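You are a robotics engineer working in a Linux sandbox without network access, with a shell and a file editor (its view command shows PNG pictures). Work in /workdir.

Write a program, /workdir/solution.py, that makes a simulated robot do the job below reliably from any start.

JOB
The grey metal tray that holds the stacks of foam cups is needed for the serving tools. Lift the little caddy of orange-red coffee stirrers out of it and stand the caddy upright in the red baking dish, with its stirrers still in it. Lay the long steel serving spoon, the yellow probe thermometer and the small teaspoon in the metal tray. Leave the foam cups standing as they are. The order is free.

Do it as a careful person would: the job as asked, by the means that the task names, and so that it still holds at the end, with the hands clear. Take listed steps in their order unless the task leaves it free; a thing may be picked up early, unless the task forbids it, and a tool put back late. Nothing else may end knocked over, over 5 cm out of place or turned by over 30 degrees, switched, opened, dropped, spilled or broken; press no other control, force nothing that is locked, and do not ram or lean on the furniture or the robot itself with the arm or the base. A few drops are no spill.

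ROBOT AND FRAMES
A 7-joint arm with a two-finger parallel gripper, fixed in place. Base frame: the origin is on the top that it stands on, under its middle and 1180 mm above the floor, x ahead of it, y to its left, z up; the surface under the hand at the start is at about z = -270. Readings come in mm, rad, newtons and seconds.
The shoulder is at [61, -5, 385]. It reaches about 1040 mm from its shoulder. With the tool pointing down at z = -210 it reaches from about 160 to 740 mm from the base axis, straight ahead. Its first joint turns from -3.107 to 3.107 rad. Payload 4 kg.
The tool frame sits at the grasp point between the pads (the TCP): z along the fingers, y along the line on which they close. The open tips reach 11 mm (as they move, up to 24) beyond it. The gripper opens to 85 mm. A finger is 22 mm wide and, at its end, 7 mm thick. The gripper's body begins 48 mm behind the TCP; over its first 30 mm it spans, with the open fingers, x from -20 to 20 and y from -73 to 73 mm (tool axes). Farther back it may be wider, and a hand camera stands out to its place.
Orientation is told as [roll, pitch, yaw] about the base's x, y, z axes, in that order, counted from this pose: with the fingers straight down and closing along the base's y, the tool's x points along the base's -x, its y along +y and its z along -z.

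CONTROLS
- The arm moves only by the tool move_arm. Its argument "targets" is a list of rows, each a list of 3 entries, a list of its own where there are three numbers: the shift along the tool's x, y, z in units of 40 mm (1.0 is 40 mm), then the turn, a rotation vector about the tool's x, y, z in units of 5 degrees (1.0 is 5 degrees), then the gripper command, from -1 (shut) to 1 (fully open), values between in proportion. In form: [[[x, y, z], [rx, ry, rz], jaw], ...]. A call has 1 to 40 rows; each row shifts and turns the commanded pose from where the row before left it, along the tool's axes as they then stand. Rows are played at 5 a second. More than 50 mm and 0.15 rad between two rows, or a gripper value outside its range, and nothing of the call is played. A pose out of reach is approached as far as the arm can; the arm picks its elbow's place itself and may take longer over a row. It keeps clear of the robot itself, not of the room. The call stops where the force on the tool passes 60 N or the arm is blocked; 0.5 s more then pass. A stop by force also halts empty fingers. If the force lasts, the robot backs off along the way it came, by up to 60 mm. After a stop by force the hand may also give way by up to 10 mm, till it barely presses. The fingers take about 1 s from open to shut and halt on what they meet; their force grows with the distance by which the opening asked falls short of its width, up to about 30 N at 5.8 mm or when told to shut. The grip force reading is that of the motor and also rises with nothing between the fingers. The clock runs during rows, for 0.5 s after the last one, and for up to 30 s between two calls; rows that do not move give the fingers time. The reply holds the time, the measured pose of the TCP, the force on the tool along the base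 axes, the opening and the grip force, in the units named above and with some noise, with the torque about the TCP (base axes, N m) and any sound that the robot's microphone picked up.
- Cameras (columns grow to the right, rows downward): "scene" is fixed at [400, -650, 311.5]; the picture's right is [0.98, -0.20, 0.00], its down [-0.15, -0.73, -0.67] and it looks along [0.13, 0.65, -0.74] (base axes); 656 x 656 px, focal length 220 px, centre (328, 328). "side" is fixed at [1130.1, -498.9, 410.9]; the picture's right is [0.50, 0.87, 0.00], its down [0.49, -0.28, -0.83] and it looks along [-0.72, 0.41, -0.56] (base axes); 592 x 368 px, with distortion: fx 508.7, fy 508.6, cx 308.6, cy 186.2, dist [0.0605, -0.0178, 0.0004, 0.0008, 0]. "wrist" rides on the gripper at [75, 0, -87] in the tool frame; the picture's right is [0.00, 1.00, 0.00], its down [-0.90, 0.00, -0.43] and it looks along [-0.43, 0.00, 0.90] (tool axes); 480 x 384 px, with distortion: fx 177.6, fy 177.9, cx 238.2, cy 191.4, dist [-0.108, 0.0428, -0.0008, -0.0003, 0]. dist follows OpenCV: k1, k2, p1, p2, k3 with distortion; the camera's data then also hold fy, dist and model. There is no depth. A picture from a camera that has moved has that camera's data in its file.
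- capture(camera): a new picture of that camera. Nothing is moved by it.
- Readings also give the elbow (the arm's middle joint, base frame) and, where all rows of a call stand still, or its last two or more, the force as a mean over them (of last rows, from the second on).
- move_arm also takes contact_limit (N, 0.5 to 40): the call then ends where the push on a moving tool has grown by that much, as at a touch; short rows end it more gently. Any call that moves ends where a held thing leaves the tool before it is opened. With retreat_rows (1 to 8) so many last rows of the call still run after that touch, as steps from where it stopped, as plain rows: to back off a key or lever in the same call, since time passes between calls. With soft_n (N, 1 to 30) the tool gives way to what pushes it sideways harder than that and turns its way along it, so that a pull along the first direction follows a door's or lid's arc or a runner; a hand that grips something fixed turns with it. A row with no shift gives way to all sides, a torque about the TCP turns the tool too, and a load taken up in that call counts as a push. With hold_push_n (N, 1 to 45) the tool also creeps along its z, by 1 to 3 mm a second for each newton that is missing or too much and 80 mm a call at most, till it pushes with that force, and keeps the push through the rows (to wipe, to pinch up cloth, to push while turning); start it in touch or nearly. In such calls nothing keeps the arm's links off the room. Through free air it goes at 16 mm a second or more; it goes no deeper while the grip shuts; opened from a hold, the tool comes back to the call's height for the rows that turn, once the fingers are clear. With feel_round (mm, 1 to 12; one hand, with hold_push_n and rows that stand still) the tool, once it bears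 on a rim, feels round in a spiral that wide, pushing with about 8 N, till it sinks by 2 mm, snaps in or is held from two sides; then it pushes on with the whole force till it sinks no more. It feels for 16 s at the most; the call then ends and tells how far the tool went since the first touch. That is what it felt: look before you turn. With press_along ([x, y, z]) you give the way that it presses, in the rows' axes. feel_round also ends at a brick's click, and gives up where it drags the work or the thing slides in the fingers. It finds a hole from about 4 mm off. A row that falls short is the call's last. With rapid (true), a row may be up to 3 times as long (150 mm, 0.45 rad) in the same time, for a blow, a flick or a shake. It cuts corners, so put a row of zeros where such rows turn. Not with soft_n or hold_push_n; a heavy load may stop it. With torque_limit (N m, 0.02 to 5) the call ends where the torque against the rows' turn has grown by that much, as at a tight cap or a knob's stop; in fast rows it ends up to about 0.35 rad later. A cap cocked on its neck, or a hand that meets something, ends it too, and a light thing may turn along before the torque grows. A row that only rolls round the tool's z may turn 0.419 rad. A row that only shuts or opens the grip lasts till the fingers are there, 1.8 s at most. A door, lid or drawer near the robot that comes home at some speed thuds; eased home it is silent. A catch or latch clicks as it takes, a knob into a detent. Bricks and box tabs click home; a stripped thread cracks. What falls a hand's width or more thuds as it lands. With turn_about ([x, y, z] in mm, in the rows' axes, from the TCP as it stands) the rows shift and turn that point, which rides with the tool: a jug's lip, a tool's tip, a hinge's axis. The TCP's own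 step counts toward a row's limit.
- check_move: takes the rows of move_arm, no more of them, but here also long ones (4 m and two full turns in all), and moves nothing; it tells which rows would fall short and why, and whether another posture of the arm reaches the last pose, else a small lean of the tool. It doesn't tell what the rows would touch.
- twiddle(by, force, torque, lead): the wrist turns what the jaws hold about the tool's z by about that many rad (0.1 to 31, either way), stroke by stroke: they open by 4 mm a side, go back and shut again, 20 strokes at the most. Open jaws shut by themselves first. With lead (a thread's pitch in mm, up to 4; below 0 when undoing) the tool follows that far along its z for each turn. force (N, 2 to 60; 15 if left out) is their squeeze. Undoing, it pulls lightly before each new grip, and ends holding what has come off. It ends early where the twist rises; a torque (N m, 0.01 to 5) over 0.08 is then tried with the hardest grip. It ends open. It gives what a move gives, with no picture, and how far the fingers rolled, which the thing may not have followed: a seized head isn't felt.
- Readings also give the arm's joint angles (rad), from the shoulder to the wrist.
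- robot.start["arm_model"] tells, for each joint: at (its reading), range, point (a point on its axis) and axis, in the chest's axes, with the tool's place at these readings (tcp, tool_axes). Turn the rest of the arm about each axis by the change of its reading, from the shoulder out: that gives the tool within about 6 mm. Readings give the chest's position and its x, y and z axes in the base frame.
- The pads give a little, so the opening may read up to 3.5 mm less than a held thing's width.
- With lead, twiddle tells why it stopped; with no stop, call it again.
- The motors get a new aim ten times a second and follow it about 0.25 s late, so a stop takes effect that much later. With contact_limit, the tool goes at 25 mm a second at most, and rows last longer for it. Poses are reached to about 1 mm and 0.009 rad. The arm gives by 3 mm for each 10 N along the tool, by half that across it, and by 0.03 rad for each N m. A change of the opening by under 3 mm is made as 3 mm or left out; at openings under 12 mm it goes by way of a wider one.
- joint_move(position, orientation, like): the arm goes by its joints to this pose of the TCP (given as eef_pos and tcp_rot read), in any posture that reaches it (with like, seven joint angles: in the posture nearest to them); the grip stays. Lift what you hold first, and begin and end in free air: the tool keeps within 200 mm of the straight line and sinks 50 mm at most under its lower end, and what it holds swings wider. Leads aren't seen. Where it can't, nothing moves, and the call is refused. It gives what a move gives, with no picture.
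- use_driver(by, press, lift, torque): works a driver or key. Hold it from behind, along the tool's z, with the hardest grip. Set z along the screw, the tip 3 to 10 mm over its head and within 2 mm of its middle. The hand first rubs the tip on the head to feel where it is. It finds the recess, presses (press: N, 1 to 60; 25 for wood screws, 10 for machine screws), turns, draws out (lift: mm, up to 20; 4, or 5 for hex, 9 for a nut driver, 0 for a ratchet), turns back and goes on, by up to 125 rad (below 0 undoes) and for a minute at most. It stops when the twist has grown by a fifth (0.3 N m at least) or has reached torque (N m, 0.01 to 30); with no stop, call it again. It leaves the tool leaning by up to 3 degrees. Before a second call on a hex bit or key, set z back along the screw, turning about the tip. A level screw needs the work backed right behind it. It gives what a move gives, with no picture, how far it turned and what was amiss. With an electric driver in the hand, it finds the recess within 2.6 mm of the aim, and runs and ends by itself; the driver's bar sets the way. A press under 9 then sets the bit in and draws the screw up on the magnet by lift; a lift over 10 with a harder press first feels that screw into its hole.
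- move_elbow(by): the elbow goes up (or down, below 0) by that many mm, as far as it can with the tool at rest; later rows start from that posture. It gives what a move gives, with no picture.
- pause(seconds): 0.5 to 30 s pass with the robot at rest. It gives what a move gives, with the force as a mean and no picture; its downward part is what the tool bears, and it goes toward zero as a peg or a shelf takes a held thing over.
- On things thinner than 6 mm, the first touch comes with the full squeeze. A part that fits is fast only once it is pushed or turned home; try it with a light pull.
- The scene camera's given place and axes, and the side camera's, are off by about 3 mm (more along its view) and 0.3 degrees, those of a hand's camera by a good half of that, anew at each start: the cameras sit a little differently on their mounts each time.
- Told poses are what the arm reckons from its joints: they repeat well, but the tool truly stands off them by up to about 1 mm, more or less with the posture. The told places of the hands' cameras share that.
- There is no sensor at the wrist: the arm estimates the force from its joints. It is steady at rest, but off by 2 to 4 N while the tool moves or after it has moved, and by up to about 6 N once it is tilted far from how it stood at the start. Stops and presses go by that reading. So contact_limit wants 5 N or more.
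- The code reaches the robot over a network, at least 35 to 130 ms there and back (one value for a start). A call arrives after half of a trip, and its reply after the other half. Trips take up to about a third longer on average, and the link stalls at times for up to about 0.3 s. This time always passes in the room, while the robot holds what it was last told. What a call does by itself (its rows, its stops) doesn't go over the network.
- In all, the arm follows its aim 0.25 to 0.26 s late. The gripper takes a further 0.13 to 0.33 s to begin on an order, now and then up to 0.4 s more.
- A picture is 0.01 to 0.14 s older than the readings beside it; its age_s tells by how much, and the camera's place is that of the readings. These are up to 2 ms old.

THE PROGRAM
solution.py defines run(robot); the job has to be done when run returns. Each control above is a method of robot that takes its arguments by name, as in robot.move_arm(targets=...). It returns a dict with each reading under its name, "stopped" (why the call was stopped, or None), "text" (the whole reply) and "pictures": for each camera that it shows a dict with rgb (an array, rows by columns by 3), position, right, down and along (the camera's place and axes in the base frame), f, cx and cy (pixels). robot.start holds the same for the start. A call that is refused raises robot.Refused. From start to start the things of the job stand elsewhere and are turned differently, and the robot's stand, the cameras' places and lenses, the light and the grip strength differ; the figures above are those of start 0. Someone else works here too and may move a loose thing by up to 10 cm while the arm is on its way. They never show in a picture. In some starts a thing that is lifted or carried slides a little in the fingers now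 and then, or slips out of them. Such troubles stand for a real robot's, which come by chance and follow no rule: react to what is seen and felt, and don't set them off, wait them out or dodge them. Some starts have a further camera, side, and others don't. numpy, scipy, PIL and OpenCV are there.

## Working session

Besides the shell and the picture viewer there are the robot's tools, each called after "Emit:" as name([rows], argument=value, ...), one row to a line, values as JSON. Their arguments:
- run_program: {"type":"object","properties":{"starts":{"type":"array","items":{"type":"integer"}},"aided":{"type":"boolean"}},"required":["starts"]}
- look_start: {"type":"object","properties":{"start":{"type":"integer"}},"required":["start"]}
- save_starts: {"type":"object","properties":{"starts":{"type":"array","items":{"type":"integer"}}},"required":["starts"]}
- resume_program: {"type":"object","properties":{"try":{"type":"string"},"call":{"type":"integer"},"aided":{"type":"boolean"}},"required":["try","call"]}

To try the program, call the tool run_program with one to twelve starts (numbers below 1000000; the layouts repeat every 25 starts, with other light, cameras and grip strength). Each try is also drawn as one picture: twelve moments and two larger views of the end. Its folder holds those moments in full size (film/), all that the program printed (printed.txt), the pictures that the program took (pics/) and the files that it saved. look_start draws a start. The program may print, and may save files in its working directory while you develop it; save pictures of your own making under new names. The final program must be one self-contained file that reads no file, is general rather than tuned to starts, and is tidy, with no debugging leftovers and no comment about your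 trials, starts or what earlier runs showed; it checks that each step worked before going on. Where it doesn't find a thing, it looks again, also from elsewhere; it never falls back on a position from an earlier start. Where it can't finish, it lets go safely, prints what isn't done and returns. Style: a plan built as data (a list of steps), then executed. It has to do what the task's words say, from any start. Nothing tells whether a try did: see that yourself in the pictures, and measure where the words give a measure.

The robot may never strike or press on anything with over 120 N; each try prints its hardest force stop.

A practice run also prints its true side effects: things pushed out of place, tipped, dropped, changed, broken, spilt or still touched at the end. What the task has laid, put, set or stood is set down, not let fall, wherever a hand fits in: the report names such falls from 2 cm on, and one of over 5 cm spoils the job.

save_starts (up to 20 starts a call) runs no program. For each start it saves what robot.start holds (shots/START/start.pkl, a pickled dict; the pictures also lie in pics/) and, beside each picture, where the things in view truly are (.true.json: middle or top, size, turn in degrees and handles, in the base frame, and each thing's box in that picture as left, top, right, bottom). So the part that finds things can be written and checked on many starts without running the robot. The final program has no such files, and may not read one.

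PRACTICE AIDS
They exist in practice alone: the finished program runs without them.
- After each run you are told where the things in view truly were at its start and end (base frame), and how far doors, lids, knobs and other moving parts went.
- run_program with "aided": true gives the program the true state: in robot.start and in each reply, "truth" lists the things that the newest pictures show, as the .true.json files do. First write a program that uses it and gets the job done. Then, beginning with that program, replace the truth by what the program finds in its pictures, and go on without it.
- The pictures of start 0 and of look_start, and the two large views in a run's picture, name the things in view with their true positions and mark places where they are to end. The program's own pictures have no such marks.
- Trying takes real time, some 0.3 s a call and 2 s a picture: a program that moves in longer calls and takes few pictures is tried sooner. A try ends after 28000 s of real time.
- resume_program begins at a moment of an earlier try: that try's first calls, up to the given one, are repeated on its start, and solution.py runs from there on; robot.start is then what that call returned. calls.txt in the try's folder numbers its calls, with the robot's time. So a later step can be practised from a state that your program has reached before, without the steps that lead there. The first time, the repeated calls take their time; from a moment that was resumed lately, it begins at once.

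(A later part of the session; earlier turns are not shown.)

```bash
cd /workdir; cat > summ.py <<'E'
import pickle,json,glob,sys,os
import numpy as np
for s in sorted(int(x) for x in os.listdir('shots')):
    d=pickle.load(open(f'shots/{s}/start.pkl','rb'))
    T={}
    for f in glob.glob(f'shots/{s}/pics/*.true.json'):
        for t in json.load(open(f))['things']:
            T.setdefault(t['name'],t)
    g=lambda n:(lambda t: '(%d,%d,%d|%d)'%(*t.get('centre',t.get('top')),t['yaw']))(T[n]) if n in T else '-'
    print(s,'eef',[int(v) for v in d['eef_pos']],'side' in d['pictures'],'cad',g('stirrer caddy'),'tray',g('galvanised cup tray'),'dish',g('dish'),'sp',g('serving spoon'),'th',g('probe thermometer'),'ts',g('teaspoon'),[n for n in T if n not in ('stirrer caddy','galvanised cup tray','dish','serving spoon','probe thermometer','teaspoon','baking dish','foam cup','coffee stirrer','probe thermometer on button')])
E
python3 summ.py
python3 - <<'E'
from PIL import Image
import numpy as np
for k,(a,b) in enumerate([(1,13),(13,25)]):
    W=Image.new('RGB',(4*492,3*492))
    for i,s in enumerate(range(a,b)):
        W.paste(Image.open(f'shots/{s}/pics/000_scene.png').resize((492,492),Image.LANCZOS),((i%4)*492,(i//4)*492))
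    W.save(f'pics/m_scene{k}.png')
E
```

```text
0 eef [516, -73, 120] True cad (390,-281,-243|0) tray (322,-320,-267|0) dish (479,154,-265|-141) sp (413,428,-259|-4) th (658,-164,-260|81) ts (494,-154,-263|-87) []
1 eef [540, 30, 265] True cad (803,4,27|91) tray (843,-64,3|91) dish (492,179,5|-86) sp (291,-78,11|-116) th (827,293,10|114) ts (684,269,7|-80) []
2 eef [514, 34, 120] True cad (375,-262,-243|2) tray (308,-303,-267|2) dish (450,30,-265|0) sp (493,261,-259|46) th (593,-331,-260|178) ts (543,-147,-263|125) []
3 eef [496, 40, 120] True cad (390,-331,-243|0) tray (322,-370,-267|0) dish (592,3,-265|-2) sp (491,351,-259|33) th (628,-487,-260|90) ts (592,-296,-263|58) []
4 eef [479, 270, 329] True cad (831,40,27|90) tray (870,-28,3|90) dish (497,-43,5|-104) sp (174,242,11|63) th (824,326,10|7) ts (706,182,7|155) []
5 eef [349, -244, 120] True cad (390,-281,-243|0) tray (322,-320,-267|0) dish (452,48,-265|-176) sp (529,305,-259|27) th (534,-328,-260|66) ts (682,-264,-263|98) []
6 eef [444, -25, 119] True cad (390,-281,-243|0) tray (322,-320,-267|0) dish (579,109,-265|86) sp (350,265,-259|52) th (580,-256,-260|62) ts (707,-229,-263|-103) []
7 eef [386, 216, 119] True cad (390,-281,-243|0) tray (322,-320,-267|0) dish (437,46,-265|179) sp (474,230,-259|-158) th (619,-355,-260|30) ts (674,-190,-263|174) []
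8 eef [500, -71, 120] True cad (390,-281,-243|0) tray (322,-320,-267|0) dish (457,61,-265|177) sp (383,326,-259|-172) th (690,-219,-260|-77) ts (519,-274,-263|-116) []
9 eef [358, -353, 119] True cad (390,-281,-243|0) tray (322,-320,-267|0) dish (450,30,-265|0) sp (536,289,-259|152) th (610,-290,-260|90) ts (669,-217,-263|-83) []
10 eef [435, 226, 295] True cad (560,616,27|135) tray (635,595,3|135) dish (307,256,5|104) sp (-26,334,11|23) th (422,826,10|-5) ts (201,635,7|159) ['dotted succulent pot']
11 eef [307, -343, 119] True cad (390,-281,-243|0) tray (322,-320,-267|0) dish (386,98,-265|-133) sp (602,384,-259|-95) th (526,-257,-260|-75) ts (694,-147,-263|115) []
12 eef [439, 268, 119] True cad (390,-281,-243|0) tray (322,-320,-267|0) dish (450,30,-265|0) sp (278,292,-259|159) th (676,-139,-260|-75) ts (559,-159,-263|120) []
13 eef [200, -486, 120] True cad (250,-462,-243|-178) tray (316,-421,-267|-178) dish (520,1,-265|-4) sp (304,172,-259|-15) th (687,-415,-260|-113) ts (686,-209,-263|114) ['dotted succulent pot']
14 eef [412, 169, 119] True cad (317,-501,-243|-178) tray (384,-460,-267|-178) dish (399,18,-265|9) sp (301,323,-259|-108) th (622,-242,-260|92) ts (695,-271,-263|73) []
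15 eef [465, -148, 120] True cad (357,-355,-243|5) tray (294,-400,-267|5) dish (502,0,-265|2) sp (461,256,-259|-100) th (559,-306,-260|91) ts (510,-240,-263|90) []
16 eef [434, 156, 119] True cad (546,6,-243|45) tray (525,-69,-267|45) dish (368,269,-265|45) sp (261,433,-259|71) th (741,146,-260|-102) ts (544,175,-263|-41) []
17 eef [476, 263, 119] True cad (390,-281,-243|0) tray (322,-320,-267|0) dish (538,216,-265|-12) sp (321,324,-259|92) th (701,-110,-260|90) ts (508,-352,-263|-101) []
18 eef [504, -124, 120] True cad (390,-281,-243|0) tray (322,-320,-267|0) dish (602,50,-265|-175) sp (414,347,-259|-92) th (637,-320,-260|-49) ts (613,-148,-263|-179) []
19 eef [526, 157, 119] True cad (243,-297,-243|174) tray (315,-266,-267|174) dish (384,110,-265|-175) sp (358,393,-259|67) th (583,-225,-260|81) ts (650,-255,-263|-91) []
20 eef [370, 466, 120] True cad (619,-65,-243|58) tray (617,-143,-267|58) dish (388,312,-265|-143) sp (296,554,-259|5) th (750,186,-260|161) ts (604,291,-263|46) []
21 eef [37, 458, 336] True cad (560,616,27|135) tray (635,595,3|135) dish (123,451,5|22) sp (309,121,11|61) th (237,652,10|-39) ts (458,704,7|-164) []
22 eef [323, -486, 119] True cad (400,-333,-243|14) tray (344,-387,-267|14) dish (292,70,-265|-68) sp (598,290,-259|-172) th (601,-327,-260|-107) ts (664,-54,-263|101) []
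23 eef [430, 5, 120] True cad (390,-281,-243|0) tray (322,-320,-267|0) dish (450,30,-265|0) sp (584,260,-259|54) th (636,-5,-260|-91) ts (670,-233,-263|91) []
24 eef [516, -98, 119] True cad (253,-413,-243|-179) tray (321,-374,-267|-179) dish (294,4,-265|165) sp (629,341,-259|-73) th (606,-339,-260|127) ts (587,-100,-263|170) []
25 eef [408, -357, 119] True cad (390,-281,-243|0) tray (322,-320,-267|0) dish (479,154,-265|-141) sp (413,428,-259|-4) th (658,-164,-260|81) ts (494,-154,-263|-87) []
26 eef [495, -222, 289] True cad (803,4,27|91) tray (843,-64,3|91) dish (492,179,5|-86) sp (291,-78,11|-116) th (827,293,10|114) ts (684,269,7|-80) ['dotted succulent pot']
27 eef [363, 213, 119] True cad (375,-262,-243|2) tray (308,-303,-267|2) dish (450,30,-265|0) sp (493,261,-259|46) th (593,-331,-260|178) ts (543,-147,-263|125) []
28 eef [564, -94, 120] True cad (390,-331,-243|0) tray (322,-370,-267|0) dish (592,3,-265|-2) sp (491,351,-259|33) th (628,-487,-260|90) ts (592,-296,-263|58) []
29 eef [455, -295, 360] True cad (831,40,27|90) tray (870,-28,3|90) dish (497,-43,5|-104) sp (174,242,11|63) th (824,326,10|7) ts (706,182,7|155) ['dotted succulent pot', 'wooden succulent box']
30 eef [460, -174, 120] True cad (390,-281,-243|0) tray (322,-320,-267|0) dish (452,48,-265|-176) sp (529,305,-259|27) th (534,-328,-260|65) ts (682,-264,-263|98) []
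31 eef [396, -293, 120] True cad (390,-281,-243|0) tray (322,-320,-267|0) dish (579,109,-265|86) sp (350,265,-259|52) th (580,-256,-260|62) ts (707,-229,-263|-103) []
32 eef [486, 151, 120] True cad (390,-281,-243|0) tray (322,-320,-267|0) dish (437,46,-265|179) sp (474,230,-259|-158) th (619,-355,-260|30) ts (674,-190,-263|174) []
33 eef [461, 68, 119] True cad (390,-281,-243|0) tray (322,-320,-267|0) dish (457,61,-265|177) sp (383,326,-259|-172) th (690,-219,-260|-77) ts (519,-274,-263|-116) []
34 eef [394, -370, 119] True cad (390,-281,-243|0) tray (322,-320,-267|0) dish (450,30,-265|0) sp (536,289,-259|152) th (610,-290,-260|90) ts (669,-217,-263|-83) []
35 eef [471, 270, 332] True cad (560,616,27|135) tray (635,595,3|135) dish (307,256,5|104) sp (-26,334,11|23) th (422,826,10|-5) ts (201,635,7|159) ['dotted succulent pot']
36 eef [374, -463, 120] True cad (390,-281,-243|0) tray (322,-320,-267|0) dish (386,98,-265|-133) sp (602,384,-259|-95) th (526,-257,-260|-75) ts (694,-147,-263|115) []
37 eef [469, -139, 119] True cad (390,-281,-243|0) tray (322,-320,-267|0) dish (450,30,-265|0) sp (278,292,-259|159) th (676,-139,-260|-75) ts (559,-159,-263|120) []
38 eef [263, -359, 120] True cad (250,-462,-243|-178) tray (316,-421,-267|-178) dish (520,1,-265|-4) sp (304,172,-259|-15) th (687,-415,-260|-113) ts (686,-209,-263|114) []
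39 eef [323, -359, 120] True cad (317,-501,-243|-178) tray (384,-460,-267|-178) dish (399,18,-265|9) sp (301,323,-259|-108) th (622,-242,-260|92) ts (695,-271,-263|73) []
```

View /workdir/pics/m_scene0.png

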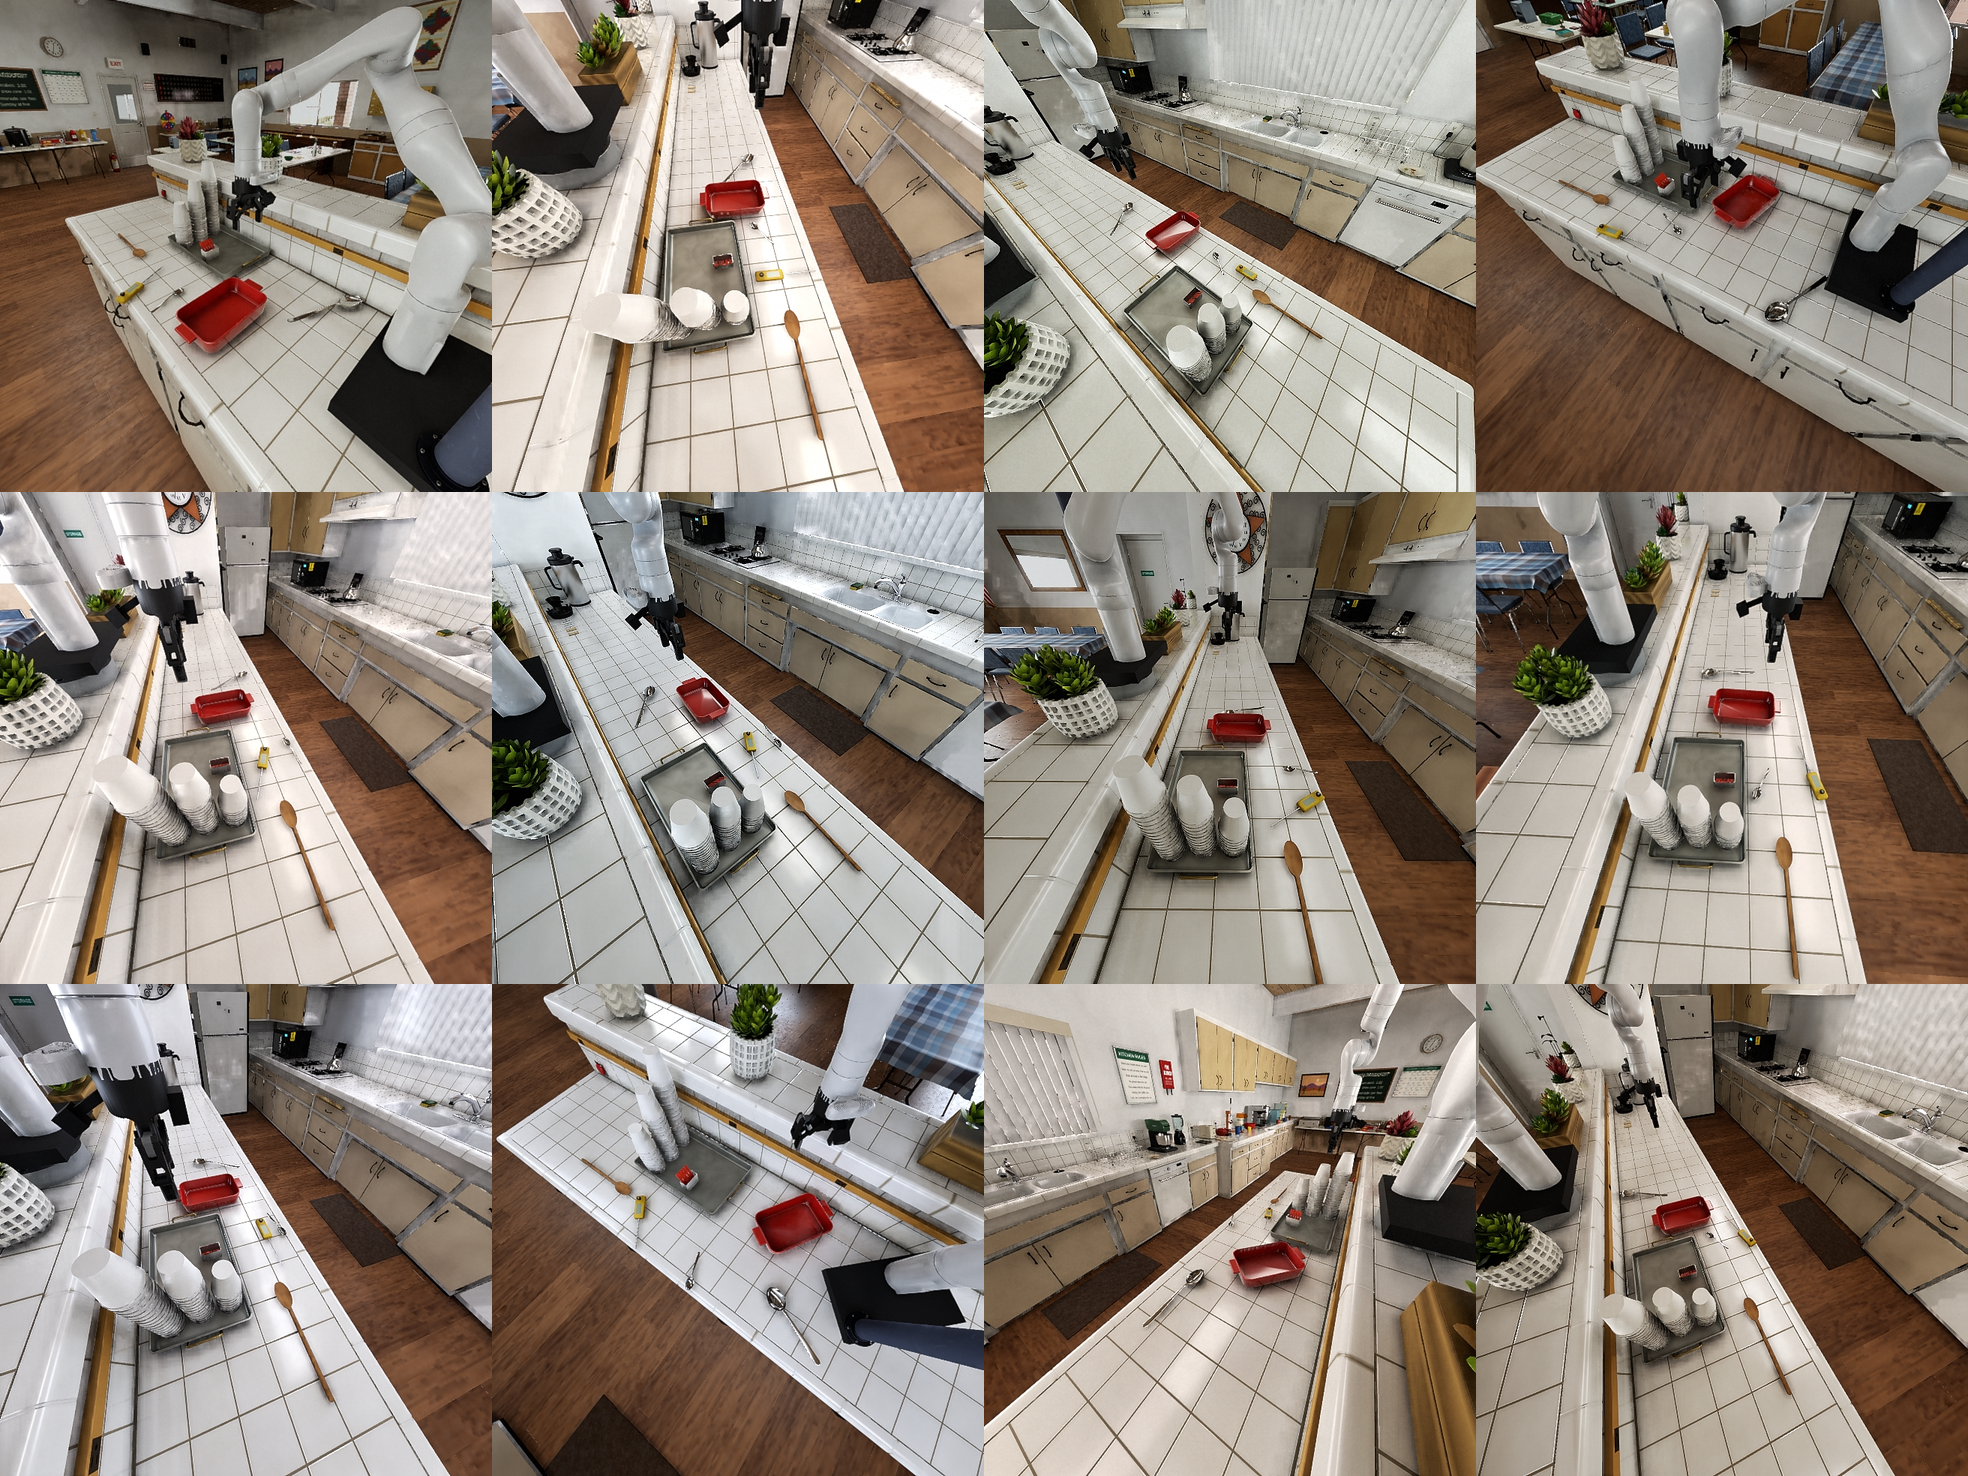

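View /workdir/pics/m_scene1.png

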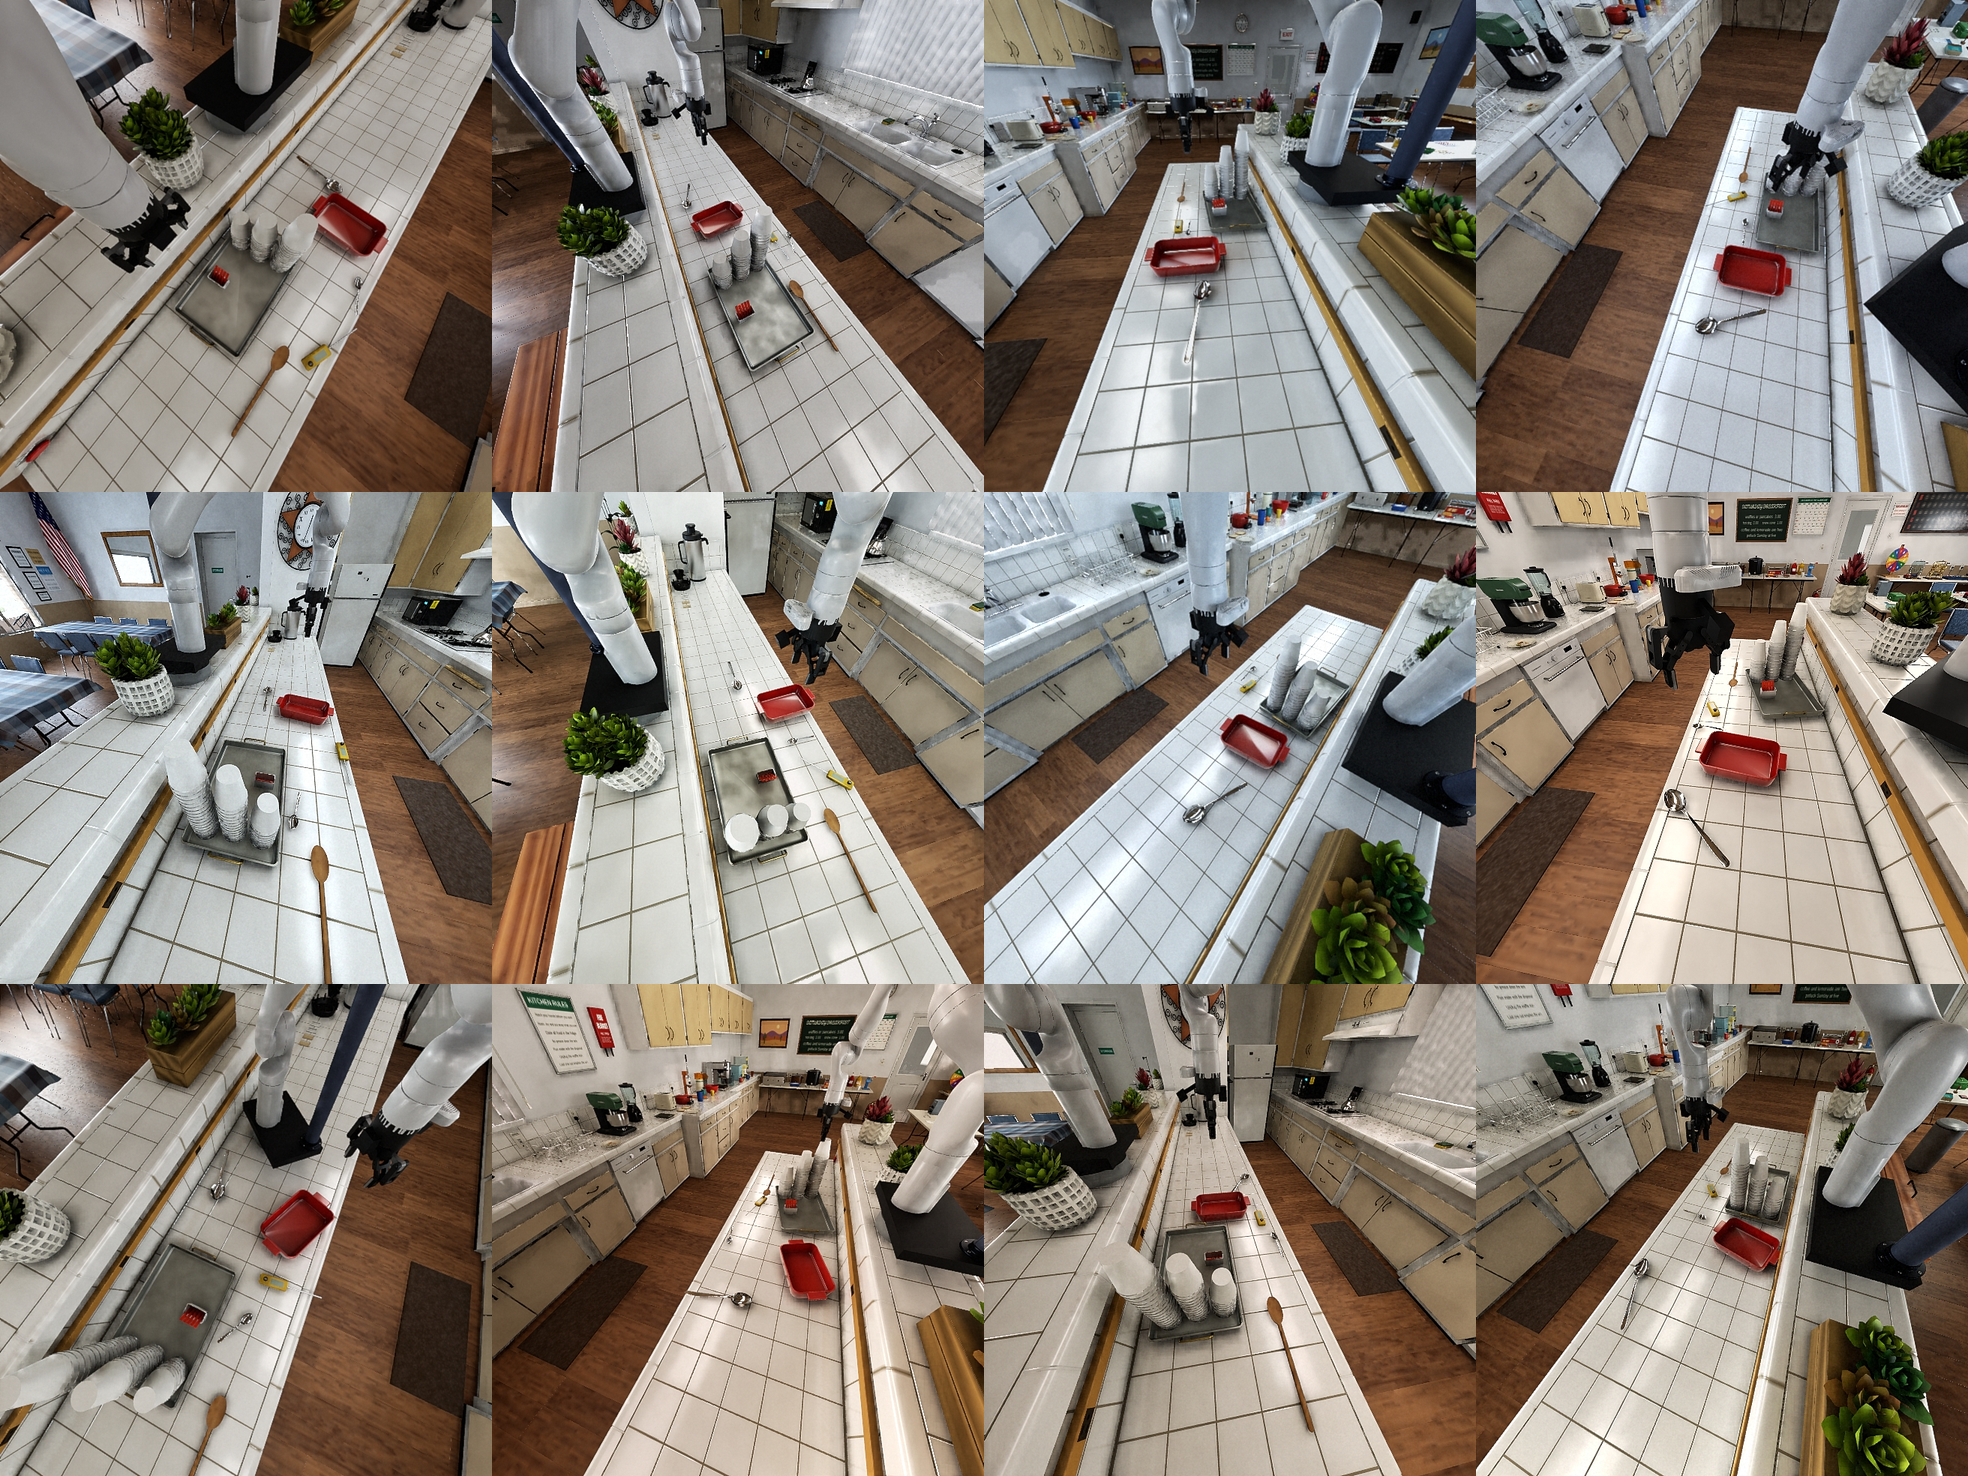

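```bash
mkdir -p /workdir/dev && cd /workdir && cat > dev/base.py <<'E'
import numpy as np, cv2, pickle
from scipy.spatial.transform import Rotation as Rot
R0=np.diag([-1.,1.,-1.])
def rot_of(rpy): return Rot.from_euler('xyz',rpy).as_matrix()@R0
def rpy_of(R): return Rot.from_matrix(R@R0).as_euler('xyz')
def rz(a): return Rot.from_euler('z',a).as_matrix()
def rows_to(p,R,p1,R1,jaw,step=40.,turn=0.14):
    rv=Rot.from_matrix(R.T@R1).as_rotvec()
    n=int(max(1,np.ceil(np.linalg.norm(p1-p)/step),np.ceil(np.linalg.norm(rv)/turn)))
    rows=[];Rc=R.copy();dR=Rot.from_rotvec(rv/n).as_matrix()
    for i in range(n):
        rows.append([list(map(float,Rc.T@(p1-p)/n/40)),list(map(float,np.degrees(rv/n)/5)),float(jaw)])
        Rc=Rc@dR
    return rows
class Bot:
    def __init__(s,robot):
        s.r=robot;s.last=robot.start;s.jaw=1.;s.log=[]
    @property
    def p(s): return np.array(s.last['eef_pos'],float)
    @property
    def R(s): return rot_of(s.last['tcp_rot'])
    def go(s,p,R,**k):
        rows=rows_to(s.p,s.R,np.array(p,float),R,s.jaw,k.pop('step',40.))
        for i in range(0,len(rows),40):
            s.last=s.r.move_arm(targets=rows[i:i+40],**k)
        print('go',np.round(p),np.round(rpy_of(R),2),'->',s.last['eef_pos'],s.last['tcp_rot'],s.last['joint angles'],s.last['stopped'],s.last['contact_force'],s.last['t'],list(s.last.get('pictures',{})))
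        return s.last
E
cat dev/base.py > solution.py; cat >> solution.py <<'E'
def run(robot):
    b=Bot(robot)
    T={t['name']:t for t in robot.start['truth']}
    print(list(T))
    zc=-270
    print(robot.check_move(targets=[[[0,0,0],[0,0,18],1],[[0,0,0],[0,0,18],1]]))
    print(robot.check_move(targets=[[[0,0,0],[0,0,-18],1],[[0,0,0],[0,0,-18],1]]))
    r=robot.capture(camera='wrist'); print({k:v for k,v in r.items() if k not in('pictures','truth')})
    b.go([500,0,150],rz(0)@R0)
    print(b.last['text'])
    for a in (-1,-2,-3.14):
        b.go([500,0,150],rz(a)@R0)
    R=rz(np.pi)@R0
    for n,hs in (('serving spoon',(200,100)),('baking dish',(200,)),('teaspoon',(200,60)),('probe thermometer',(200,80)),('stirrer caddy',(200,110))):
        c=np.array(T[n]['centre'],float)
        if n=='stirrer caddy': c[1]+=20
        for h in hs:
            b.go([c[0]-60,c[1],zc+h],R)
        b.go([c[0]-60,c[1],zc+200],R)
E
cp solution.py dev/explore1.py
```

```text
(no output)
```

Emit:
run_program(starts=[0], aided=true)

```text
start 0: the program ran to its end; ended at 17 s after 21 calls; force stops 0; side effects: none; picture: runs/003_start0/film.png
truly, at the start (base frame, mm): stirrer caddy middle [390.0, -281.0, -243.0], turned 0.0 degrees; dish top [479.0, 154.0, -265.0], turned -141.0 degrees; serving spoon middle [413.0, 428.0, -259.0], turned -4.0 degrees; galvanised cup tray top [322.0, -320.0, -267.0], turned 0.0 degrees; probe thermometer middle [658.0, -164.0, -260.0], turned 81.0 degrees; teaspoon middle [494.0, -154.0, -263.0], turned -87.0 degrees; probe thermometer on button middle [673.0, -75.0, -242.0], slid to -0.0 (shut 0.0, open 4.0); coffee stirrer middle [414.0, -290.0, -228.0], turned 0.0 degrees; coffee stirrer middle [402.0,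 -290.0, -228.0], turned 0.0 degrees; coffee stirrer middle [390.0, -290.0, -228.0], turned 0.0 degrees; coffee stirrer middle [378.0, -290.0, -228.0], turned 0.0 degrees; baking dish middle [479.0, 154.0, -241.0], turned -141.0 degrees; coffee stirrer middle [366.0, -290.0, -228.0], turned 0.0 degrees; foam cup middle [323.0, -455.0, -24.0], turned 0.0 degrees
truly, at the end (base frame, mm): stirrer caddy middle [390.0, -281.0, -243.0], turned 0.0 degrees; dish top [479.0, 154.0, -265.0], turned -141.0 degrees; serving spoon middle [413.0, 428.0, -259.0], turned -4.0 degrees; galvanised cup tray top [322.0, -320.0, -267.0], turned 0.0 degrees; probe thermometer middle [658.0, -164.0, -260.0], turned 81.0 degrees; teaspoon middle [494.0, -154.0, -263.0], turned -87.0 degrees; baking dish middle [479.0, 154.0, -241.0], turned -141.0 degrees; probe thermometer on button middle [673.0, -75.0, -242.0], slid to -0.0 (shut 0.0, open 4.0)
truly, parts that move: probe thermometer on button slides from 0 (shut) to 4 (open) mm: -0 at the start, -0 to -0 on the way, -0 at the end
150] [ 0.    0.   -3.14] -> [499.7, 0.6, 149.0] [-0.002, 0.002, -1.073] [0.744, 1.604, 1.901, 1.894, -1.496, 1.895, -3.06] None [0.9, -0.8, 1.4] 6.0 []
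go [353. 428. -70.] [0.   0.   3.14] -> [499.7, 0.6, 149.0] [-0.002, 0.002, -1.073] [0.745, 1.604, 1.901, 1.894, -1.496, 1.895, -3.06] None [1.0, -0.8, 1.4] 6.8 []
go [ 353.  428. -170.] [0.   0.   3.14] -> [499.7, 0.6, 149.0] [-0.002, 0.002, -1.073] [0.745, 1.604, 1.901, 1.894, -1.496, 1.895, -3.06] None [0.8, -0.6, 1.2] 7.6 []
go [353. 428. -70.] [0.   0.   3.14] -> [499.7, 0.6, 149.0] [-0.002, 0.002, -1.073] [0.745, 1.604, 1.901, 1.894, -1.496, 1.895, -3.06] None [0.9, -0.9, 1.3] 8.4 []
go [419. 154. -70.] [0.   0.   3.14] -> [499.7, 0.6, 149.0] [-0.002, 0.002, -1.073] [0.745, 1.604, 1.901, 1.894, -1.494, 1.895, -3.06] None [0.8, -0.8, 1.3] 9.2 []
go [419. 154. -70.] [0.   0.   3.14] -> [499.7, 0.6, 149.0] [-0.002, 0.002, -1.073] [0.745, 1.604, 1.901, 1.894, -1.496, 1.895, -3.06] None [1.0, -0.8, 1.5] 9.9 []
go [ 434. -154.  -70.] [0.   0.   3.14] -> [499.7, 0.6, 149.0] [-0.002, 0.002, -1.073] [0.745, 1.604, 1.901, 1.894, -1.496, 1.895, -3.06] None [0.8, -0.7, 1.3] 10.7 []
go [ 434. -154. -210.] [0.   0.   3.14] -> [499.5, -0.4, 147.8] [-0.002, 0.002, -1.082] [0.728, 1.655, 1.955, 1.894, -1.527, 1.962, -3.065] None [0.5, -0.8, 1.4] 11.5 []
go [ 434. -154.  -70.] [0.   0.   3.14] -> [499.5, -0.4, 147.9] [-0.002, 0.002, -1.082] [0.728, 1.655, 1.955, 1.894, -1.527, 1.962, -3.065] None [0.4, -0.8, 1.3] 12.3 []
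go [ 598. -164.  -70.] [0.   0.   3.14] -> [499.5, -0.4, 147.9] [-0.002, 0.002, -1.082] [0.728, 1.655, 1.955, 1.894, -1.527, 1.962, -3.065] None [0.5, -1.2, 1.2] 13.1 []
go [ 598. -164. -190.] [0.   0.   3.14] -> [499.5, -0.4, 147.8] [-0.002, 0.002, -1.082] [0.728, 1.655, 1.955, 1.894, -1.527, 1.962, -3.065] None [0.6, -0.8, 1.3] 13.9 []
go [ 598. -164.  -70.] [0.   0.   3.14] -> [499.5, -0.4, 147.9] [-0.002, 0.002, -1.082] [0.728, 1.655, 1.955, 1.894, -1.527, 1.962, -3.065] None [0.5, -0.8, 1.3] 14.7 []
go [ 330. -261.  -70.] [0.   0.   3.14] -> [498.3, -1.5, 147.7] [-0.002, 0.002, -1.084] [0.723, 1.665, 1.967, 1.899, -1.532, 1.977, -3.06] None [0.1, -1.1, 0.8] 15.4 []
go [ 330. -261. -160.] [0.   0.   3.14] -> [497.2, -1.7, 147.0] [0.0, 0.003, -1.092] [0.726, 1.653, 1.95, 1.902, -1.524, 1.958, -3.063] None [0.7, -0.1, -0.2] 16.2 []
go [ 330. -261.  -70.] [0.   0.   3.14] -> [496.9, -3.3, 145.4] [-0.002, 0.002, -1.092] [0.721, 1.667, 1.96, 1.904, -1.532, 1.972, -3.061] None [-0.5, -0.6, -0.8] 17.0 []
```

```bash
cd /workdir; ls runs/003_start0 runs/003_start0/*/; head -c 4500 runs/003_start0/printed.txt; head -5 runs/003_start0/calls.txt | cut -c1-300
```

```text
runs/003_start0:
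calls.txt
film
film.png
pics
printed.txt
solution.py

runs/003_start0/film/:
00_0s.png
01_0s.png
02_5s.png
03_5s.png
04_5s.png
05_11s.png
06_11s.png
07_16s.png
08_16s.png
09_16s.png
10_17s.png
11_17s.png

runs/003_start0/pics/:
000_scene.json
000_scene.png
000_side.json
000_side.png
000_wrist.json
000_wrist.png
003_wrist.json
003_wrist.png
['stirrer caddy', 'dish', 'serving spoon', 'galvanised cup tray', 'probe thermometer', 'teaspoon', 'probe thermometer on button', 'coffee stirrer', 'baking dish', 'foam cup']
{'stopped': None, 'text': 'would fall short: row 1, 2 (row 1: joint 7 at its end (1 is at the shoulder); short by 2.0 mm and 0.384 rad; another posture of the arm reaches the last pose)', 'would fall short': 'row 1, 2 (row 1: joint 7 at its end (1 is at the shoulder); short by 2.0 mm and 0.384 rad; another posture of the arm reaches the last pose)', 'truth': [{'name': 'stirrer caddy', 'centre': [390.0, -281.0, -243.0], 'size': [70.0, 36.0, 45.0], 'yaw': 0.0, 'tilt': 0, 'foot_top_z': [-266.0, -221.0]}, {'name': 'dish', 'top': [479.0, 154.0, -265.0], 'size': [224.0, 144.0], 'yaw': -141.0}, {'name': 'serving spoon', 'centre': [413.0, 428.0, -259.0], 'size': [268.0, 57.0, 21.0], 'yaw': -4.0, 'tilt': 0, 'foot_top_z': [-270.0, -248.0], 'handles': [[376.0, 430.0, -260.0]]}, {'name': 'galvanised cup tray', 'top': [322.0, -320.0, -267.0], 'size': [240.0, 390.0], 'yaw': 0.0}, {'name': 'probe thermometer', 'centre': [658.0, -164.0, -260.0], 'size': [220.0, 38.0, 20.0], 'yaw': 81.0, 'tilt': 0, 'foot_top_z': [-270.0, -250.0]}, {'name': 'teaspoon', 'centre': [494.0, -154.0, -263.0], 'size': [140.0, 29.0, 14.0], 'yaw': -87.0, 'tilt': 0, 'foot_top_z': [-270.0, -256.0], 'handles': [[493.0, -135.0, -263.0]]}, {'name': 'probe thermometer on button', 'centre': [673.0, -75.0, -242.0],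 'handles': [[673.0, -75.0, -238.0]], 'moves': 'slides', 'axis': [0.0, 0.0, -1.0], 'now': -0.0, 'shut_open': [0.0, 4.0]}, {'name': 'coffee stirrer', 'centre': [414.0, -290.0, -228.0], 'size': [10.0, 3.0, 80.0], 'yaw': 0.0, 'tilt': 34, 'foot_top_z': [-262.0, -194.0]}, {'name': 'coffee stirrer', 'centre': [402.0, -290.0, -228.0], 'size': [10.0, 3.0, 80.0], 'yaw': 0.0, 'tilt': 34, 'foot_top_z': [-262.0, -194.0]}, {'name': 'coffee stirrer', 'centre': [390.0, -290.0, -228.0], 'size': [10.0, 3.0, 80.0], 'yaw': 0.0, 'tilt': 34, 'foot_top_z': [-262.0, -194.0]}, {'name': 'coffee stirrer', 'centre': [378.0, -290.0, -228.0], 'size': [10.0, 3.0, 80.0], 'yaw': 0.0, 'tilt': 34, 'foot_top_z': [-262.0, -194.0]}, {'name': 'baking dish', 'centre': [479.0, 154.0, -241.0], 'size': [300.0, 170.0, 58.0], 'yaw': -141.0, 'tilt': 0, 'foot_top_z': [-270.0, -212.0]}, {'name': 'coffee stirrer', 'centre': [366.0, -290.0, -228.0], 'size': [10.0, 3.0, 80.0], 'yaw': 0.0, 'tilt': 34, 'foot_top_z': [-262.0, -194.0]}], 'pictures': {}}
{'stopped': None, 'text': 'every row is in reach', 'every row is in reach': '', 'truth': [{'name': 'stirrer caddy', 'centre': [390.0, -281.0, -243.0], 'size': [70.0, 36.0, 45.0], 'yaw': 0.0, 'tilt': 0, 'foot_top_z': [-266.0, -221.0]}, {'name': 'dish', 'top': [479.0, 154.0, -265.0], 'size': [224.0, 144.0], 'yaw': -141.0}, {'name': 'serving spoon', 'centre': [413.0, 428.0, -259.0], 'size': [268.0, 57.0, 21.0], 'yaw': -4.0, 'tilt': 0, 'foot_top_z': [-270.0, -248.0], 'handles': [[376.0, 430.0, -260.0]]}, {'name': 'galvanised cup tray', 'top': [322.0, -320.0, -267.0], 'size': [240.0, 390.0], 'yaw': 0.0}, {'name': 'probe thermometer', 'centre': [658.0, -164.0, -260.0], 'size': [220.0, 38.0, 20.0], 'yaw': 81.0, 'tilt': 0, 'foot_top_z': [-270.0, -250.0]}, {'name': 'teaspoon', 'centre':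 [494.0, -154.0, -263.0], 'size': [140.0, 29.0, 14.0], 'yaw': -87.0, 'tilt': 0, 'foot_top_z': [-270.0, -256.0], 'handles': [[493.0, -135.0, -263.0]]}, {'name': 'probe thermometer on button', 'centre': [673.0, -75.0, -242.0], 'handles': [[673.0, -75.0, -238.0]], 'moves': 'slides', 'axis': [0.0, 0.0, -1.0], 'now': -0.0, 'shut_open': [0.0, 4.0]}, {'name': 'coffee stirrer', 'centre': [414.0, -290.0, -228.0], 'size': [10.0, 3.0, 80.0], 'yaw': 0.0, 'tilt': 34, 'foot_top_z': [-262.0, -194.0]}, {'name': 'coffee stirrer', 'centre': [402.0, -290.0, -228.0], 'size': [10.0, 3.0, 80.0], 'yaw': 0.0, 'tilt': 34, 'foot_top_z': [-262.0, -194.0]}, {'name': 'coffee stirrer', 'centre': [390.0, -290.0, -228.0], 'size': [10.0, 3.0, 80.0], 'yaw': 0.0, 'tilt': 34, 'foot_top_z': [-262.0, -194.0]}, {'name': 'coffee stirrer', 'centre': [378.0, -290.0, -228.0], 'size': [10.0, 3.0, 80.0], 'yaw': 0.0, 'tilt': 34, 'foot_top_z': [-262.0, -194.0]}, {'name': 'baking dish', 'centre': [479.0, 154.0, -241.0], 'size': [300.0, 170.0, 58.0], 'yaw': -141.0, 'tilt': 0, 'foot_top_z': [-270.0, -212.0]}, {'name': 'coffee stirrer', 'centre': [366.0, -290.0, -228.0], 'size': [10.0, 3.0, 80.0], 'yaw': 0.0, 'tilt': 34, 'foot_top_z': [-262.0, -194.0]}], 'pictures': {1 0.1 s check_move
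2 0.2 s check_move
3 0.3 s capture
4 1.4 s move_arm
5 3.8 s move_arm
```

```bash
cd /workdir && cat dev/base.py > solution.py; cat >> solution.py <<'E'
def run(robot):
    b=Bot(robot)
    T={t['name']:t for t in robot.start['truth']}
    zc=-270
    b.go([500,0,150],rz(0)@R0)
    print(b.last['text'])
    for a in (1,2,3.14):
        b.go([500,0,150],rz(a)@R0)
    R=rz(np.pi)@R0
    r=robot.capture(camera='wrist');print(r['text'],list(r))
    for n,hs in (('serving spoon',(200,100)),('baking dish',(200,)),('teaspoon',(200,60)),('probe thermometer',(200,80)),('stirrer caddy',(200,110))):
        c=np.array(T[n]['centre'],float)
        if n=='stirrer caddy': c[1]+=40; c[0]+=30
        for h in hs:
            b.go([c[0]-60,c[1],zc+h],R)
            robot.capture(camera='wrist')
        b.go([c[0]-60,c[1],zc+200],R)
    robot.capture(camera='side')
    robot.capture(camera='scene')
E
cp solution.py dev/explore1.py
```

```text
(no output)
```

Emit:
run_program(starts=[0], aided=true)

```text
start 0: the program ran to its end; ended at 36 s after 30 calls; force stops 0; side effects: none; picture: runs/004_start0/film.png
truly, at the start (base frame, mm): stirrer caddy middle [390.0, -281.0, -243.0], turned 0.0 degrees; dish top [479.0, 154.0, -265.0], turned -141.0 degrees; serving spoon middle [413.0, 428.0, -259.0], turned -4.0 degrees; galvanised cup tray top [322.0, -320.0, -267.0], turned 0.0 degrees; probe thermometer middle [658.0, -164.0, -260.0], turned 81.0 degrees; teaspoon middle [494.0, -154.0, -263.0], turned -87.0 degrees; probe thermometer on button middle [673.0, -75.0, -242.0], slid to -0.0 (shut 0.0, open 4.0); coffee stirrer middle [414.0, -290.0, -228.0], turned 0.0 degrees; coffee stirrer middle [402.0, -290.0, -228.0], turned 0.0 degrees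; coffee stirrer middle [390.0, -290.0, -228.0], turned 0.0 degrees; coffee stirrer middle [378.0, -290.0, -228.0], turned 0.0 degrees; baking dish middle [479.0, 154.0, -241.0], turned -141.0 degrees; coffee stirrer middle [366.0, -290.0, -228.0], turned 0.0 degrees; foam cup middle [323.0, -455.0, -24.0], turned 0.0 degrees
truly, at the end (base frame, mm): stirrer caddy middle [390.0, -281.0, -243.0], turned 0.0 degrees; dish top [479.0, 154.0, -265.0], turned -141.0 degrees; serving spoon middle [413.0, 428.0, -259.0], turned -4.0 degrees; galvanised cup tray top [322.0, -320.0, -267.0], turned 0.0 degrees; probe thermometer middle [658.0, -164.0, -260.0], turned 81.0 degrees; teaspoon middle [494.0, -154.0, -263.0], turned -87.0 degrees; coffee stirrer middle [366.0, -290.0, -228.0], turned 0.0 degrees; coffee stirrer middle [378.0, -290.0, -228.0], turned 0.0 degrees; coffee stirrer middle [390.0, -290.0, -228.0], turned 0.0 degrees; coffee stirrer middle [402.0, -290.0, -228.0], turned 0.0 degrees; coffee stirrer middle [414.0, -290.0, -228.0], turned 0.0 degrees; galvanised cup tray middle [322.0, -320.0, -245.0], turned 0.0 degrees; foam cup middle [323.0, -455.0, -73.0], turned 0.0 degrees; foam cup middle [323.0, -455.0, -90.0], turned 0.0 degrees; foam cup middle [323.0, -455.0, -57.0], turned 0.0 degrees; foam cup middle [323.0, -455.0, -106.0], turned 0.0 degrees
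truly, parts that move: probe thermometer on button slides from 0 (shut) to 4 (open) mm: -0 at the start, -0 to -0 on the way, -0 at the end; serving spoon drawer slides from 0 (shut) to 400 (open) mm: 0 at the start, 0 to 0 on the way, 0 at the end; tea towel drawer slides from 0 (shut) to 400 (open) mm: 0 at the start, 0 to 0 on the way, 0 at the end
0.194, 1.854, 0.209, 0.632, -0.183] None [-0.8, -0.4, 0.8] 8.1 []
taken ['stopped', 'text', 'taken', 'truth', 'pictures']
go [353. 428. -70.] [0.   0.   3.14] -> [355.8, 429.1, -70.6] [-0.003, -0.003, 3.135] [0.967, 1.225, 0.009, 1.508, -0.031, 0.408, -0.942] None [0.9, 0.0, 0.6] 11.5 []
go [ 353.  428. -170.] [0.   0.   3.14] -> [352.8, 427.1, -169.5] [0.003, 0.005, -3.14] [0.983, 1.443, 0.019, 1.372, -0.04, 0.326, -0.939] None [1.1, 0.8, -0.3] 12.9 []
go [353. 428. -70.] [0.   0.   3.14] -> [353.6, 428.2, -70.4] [0.003, -0.002, -3.14] [0.965, 1.223, -0.003, 1.51, 0.009, 0.41, -0.974] None [-0.3, 0.1, -0.2] 14.2 []
go [419. 154. -70.] [0.   0.   3.14] -> [418.1, 153.7, -70.3] [-0.005, -0.002, 3.14] [0.391, 1.159, -0.009, 1.969, 0.216, 0.014, -0.613] None [0.5, 0.5, 0.6] 16.6 []
go [419. 154. -70.] [0.   0.   3.14] -> [419.2, 154.0, -70.4] [-0.003, -0.002, 3.14] [0.391, 1.159, -0.009, 1.965, 0.215, 0.017, -0.613] None [1.0, -0.3, 0.4] 17.4 []
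go [ 434. -154.  -70.] [0.   0.   3.14] -> [434.5, -152.6, -68.4] [0.007, 0.0, -3.14] [-0.412, 1.157, -0.037, 1.925, 0.586, 0.072, -0.187] None [0.7, 0.6, 1.0] 20.4 []
go [ 434. -154. -210.] [0.   0.   3.14] -> [434.4, -155.2, -208.9] [-0.004, 0.007, -3.14] [-0.377, 1.499, 0.03, 1.693, 0.564, -0.066, -0.182] None [0.3, -0.5, 0.2] 22.6 []
go [ 434. -154.  -70.] [0.   0.   3.14] -> [434.7, -153.4, -70.8] [-0.002, -0.002, -3.14] [-0.426, 1.162, -0.045, 1.916, 0.564, 0.077, -0.152] None [0.1, -0.1, 0.1] 24.2 []
go [ 598. -164.  -70.] [0.   0.   3.14] -> [597.8, -164.6, -70.7] [0.005, -0.009, 3.142] [-0.464, 1.309, -0.321, 1.316, 0.574, 0.614, -0.11] None [0.6, -0.6, 1.6] 25.8 []
go [ 598. -164. -190.] [0.   0.   3.14] -> [599.2, -164.1, -189.6] [-0.002, 0.002, 3.142] [-0.438, 1.564, -0.281, 1.126, 0.579, 0.527, -0.08] None [0.2, -0.5, 0.8] 27.2 []
go [ 598. -164.  -70.] [0.   0.   3.14] -> [596.6, -162.9, -71.9] [-0.002, 0.002, -3.142] [-0.468, 1.307, -0.318, 1.333, 0.569, 0.592, -0.106] None [0.7, -0.5, 1.2] 29.2 []
go [ 360. -241.  -70.] [0.   0.   3.14] -> [361.4, -241.2, -69.0] [0.002, 0.003, 3.135] [-0.677, 1.155, 0.002, 1.986, 0.731, -0.005, -0.061] None [-0.2, -0.6, 1.7] 32.0 []
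go [ 360. -241. -160.] [0.   0.   3.14] -> [359.0, -240.6, -158.9] [0.0, -0.005, -3.141] [-0.62, 1.382, 0.075, 1.85, 0.698, -0.112, -0.059] None [0.1, -0.8, 0.1] 34.0 []
go [ 360. -241.  -70.] [0.   0.   3.14] -> [359.1, -240.8, -70.4] [0.0, 0.004, -3.142] [-0.675, 1.157, 0.009, 1.991, 0.717, -0.014, -0.038] None [-0.4, -0.1, -0.3] 35.3 []
```

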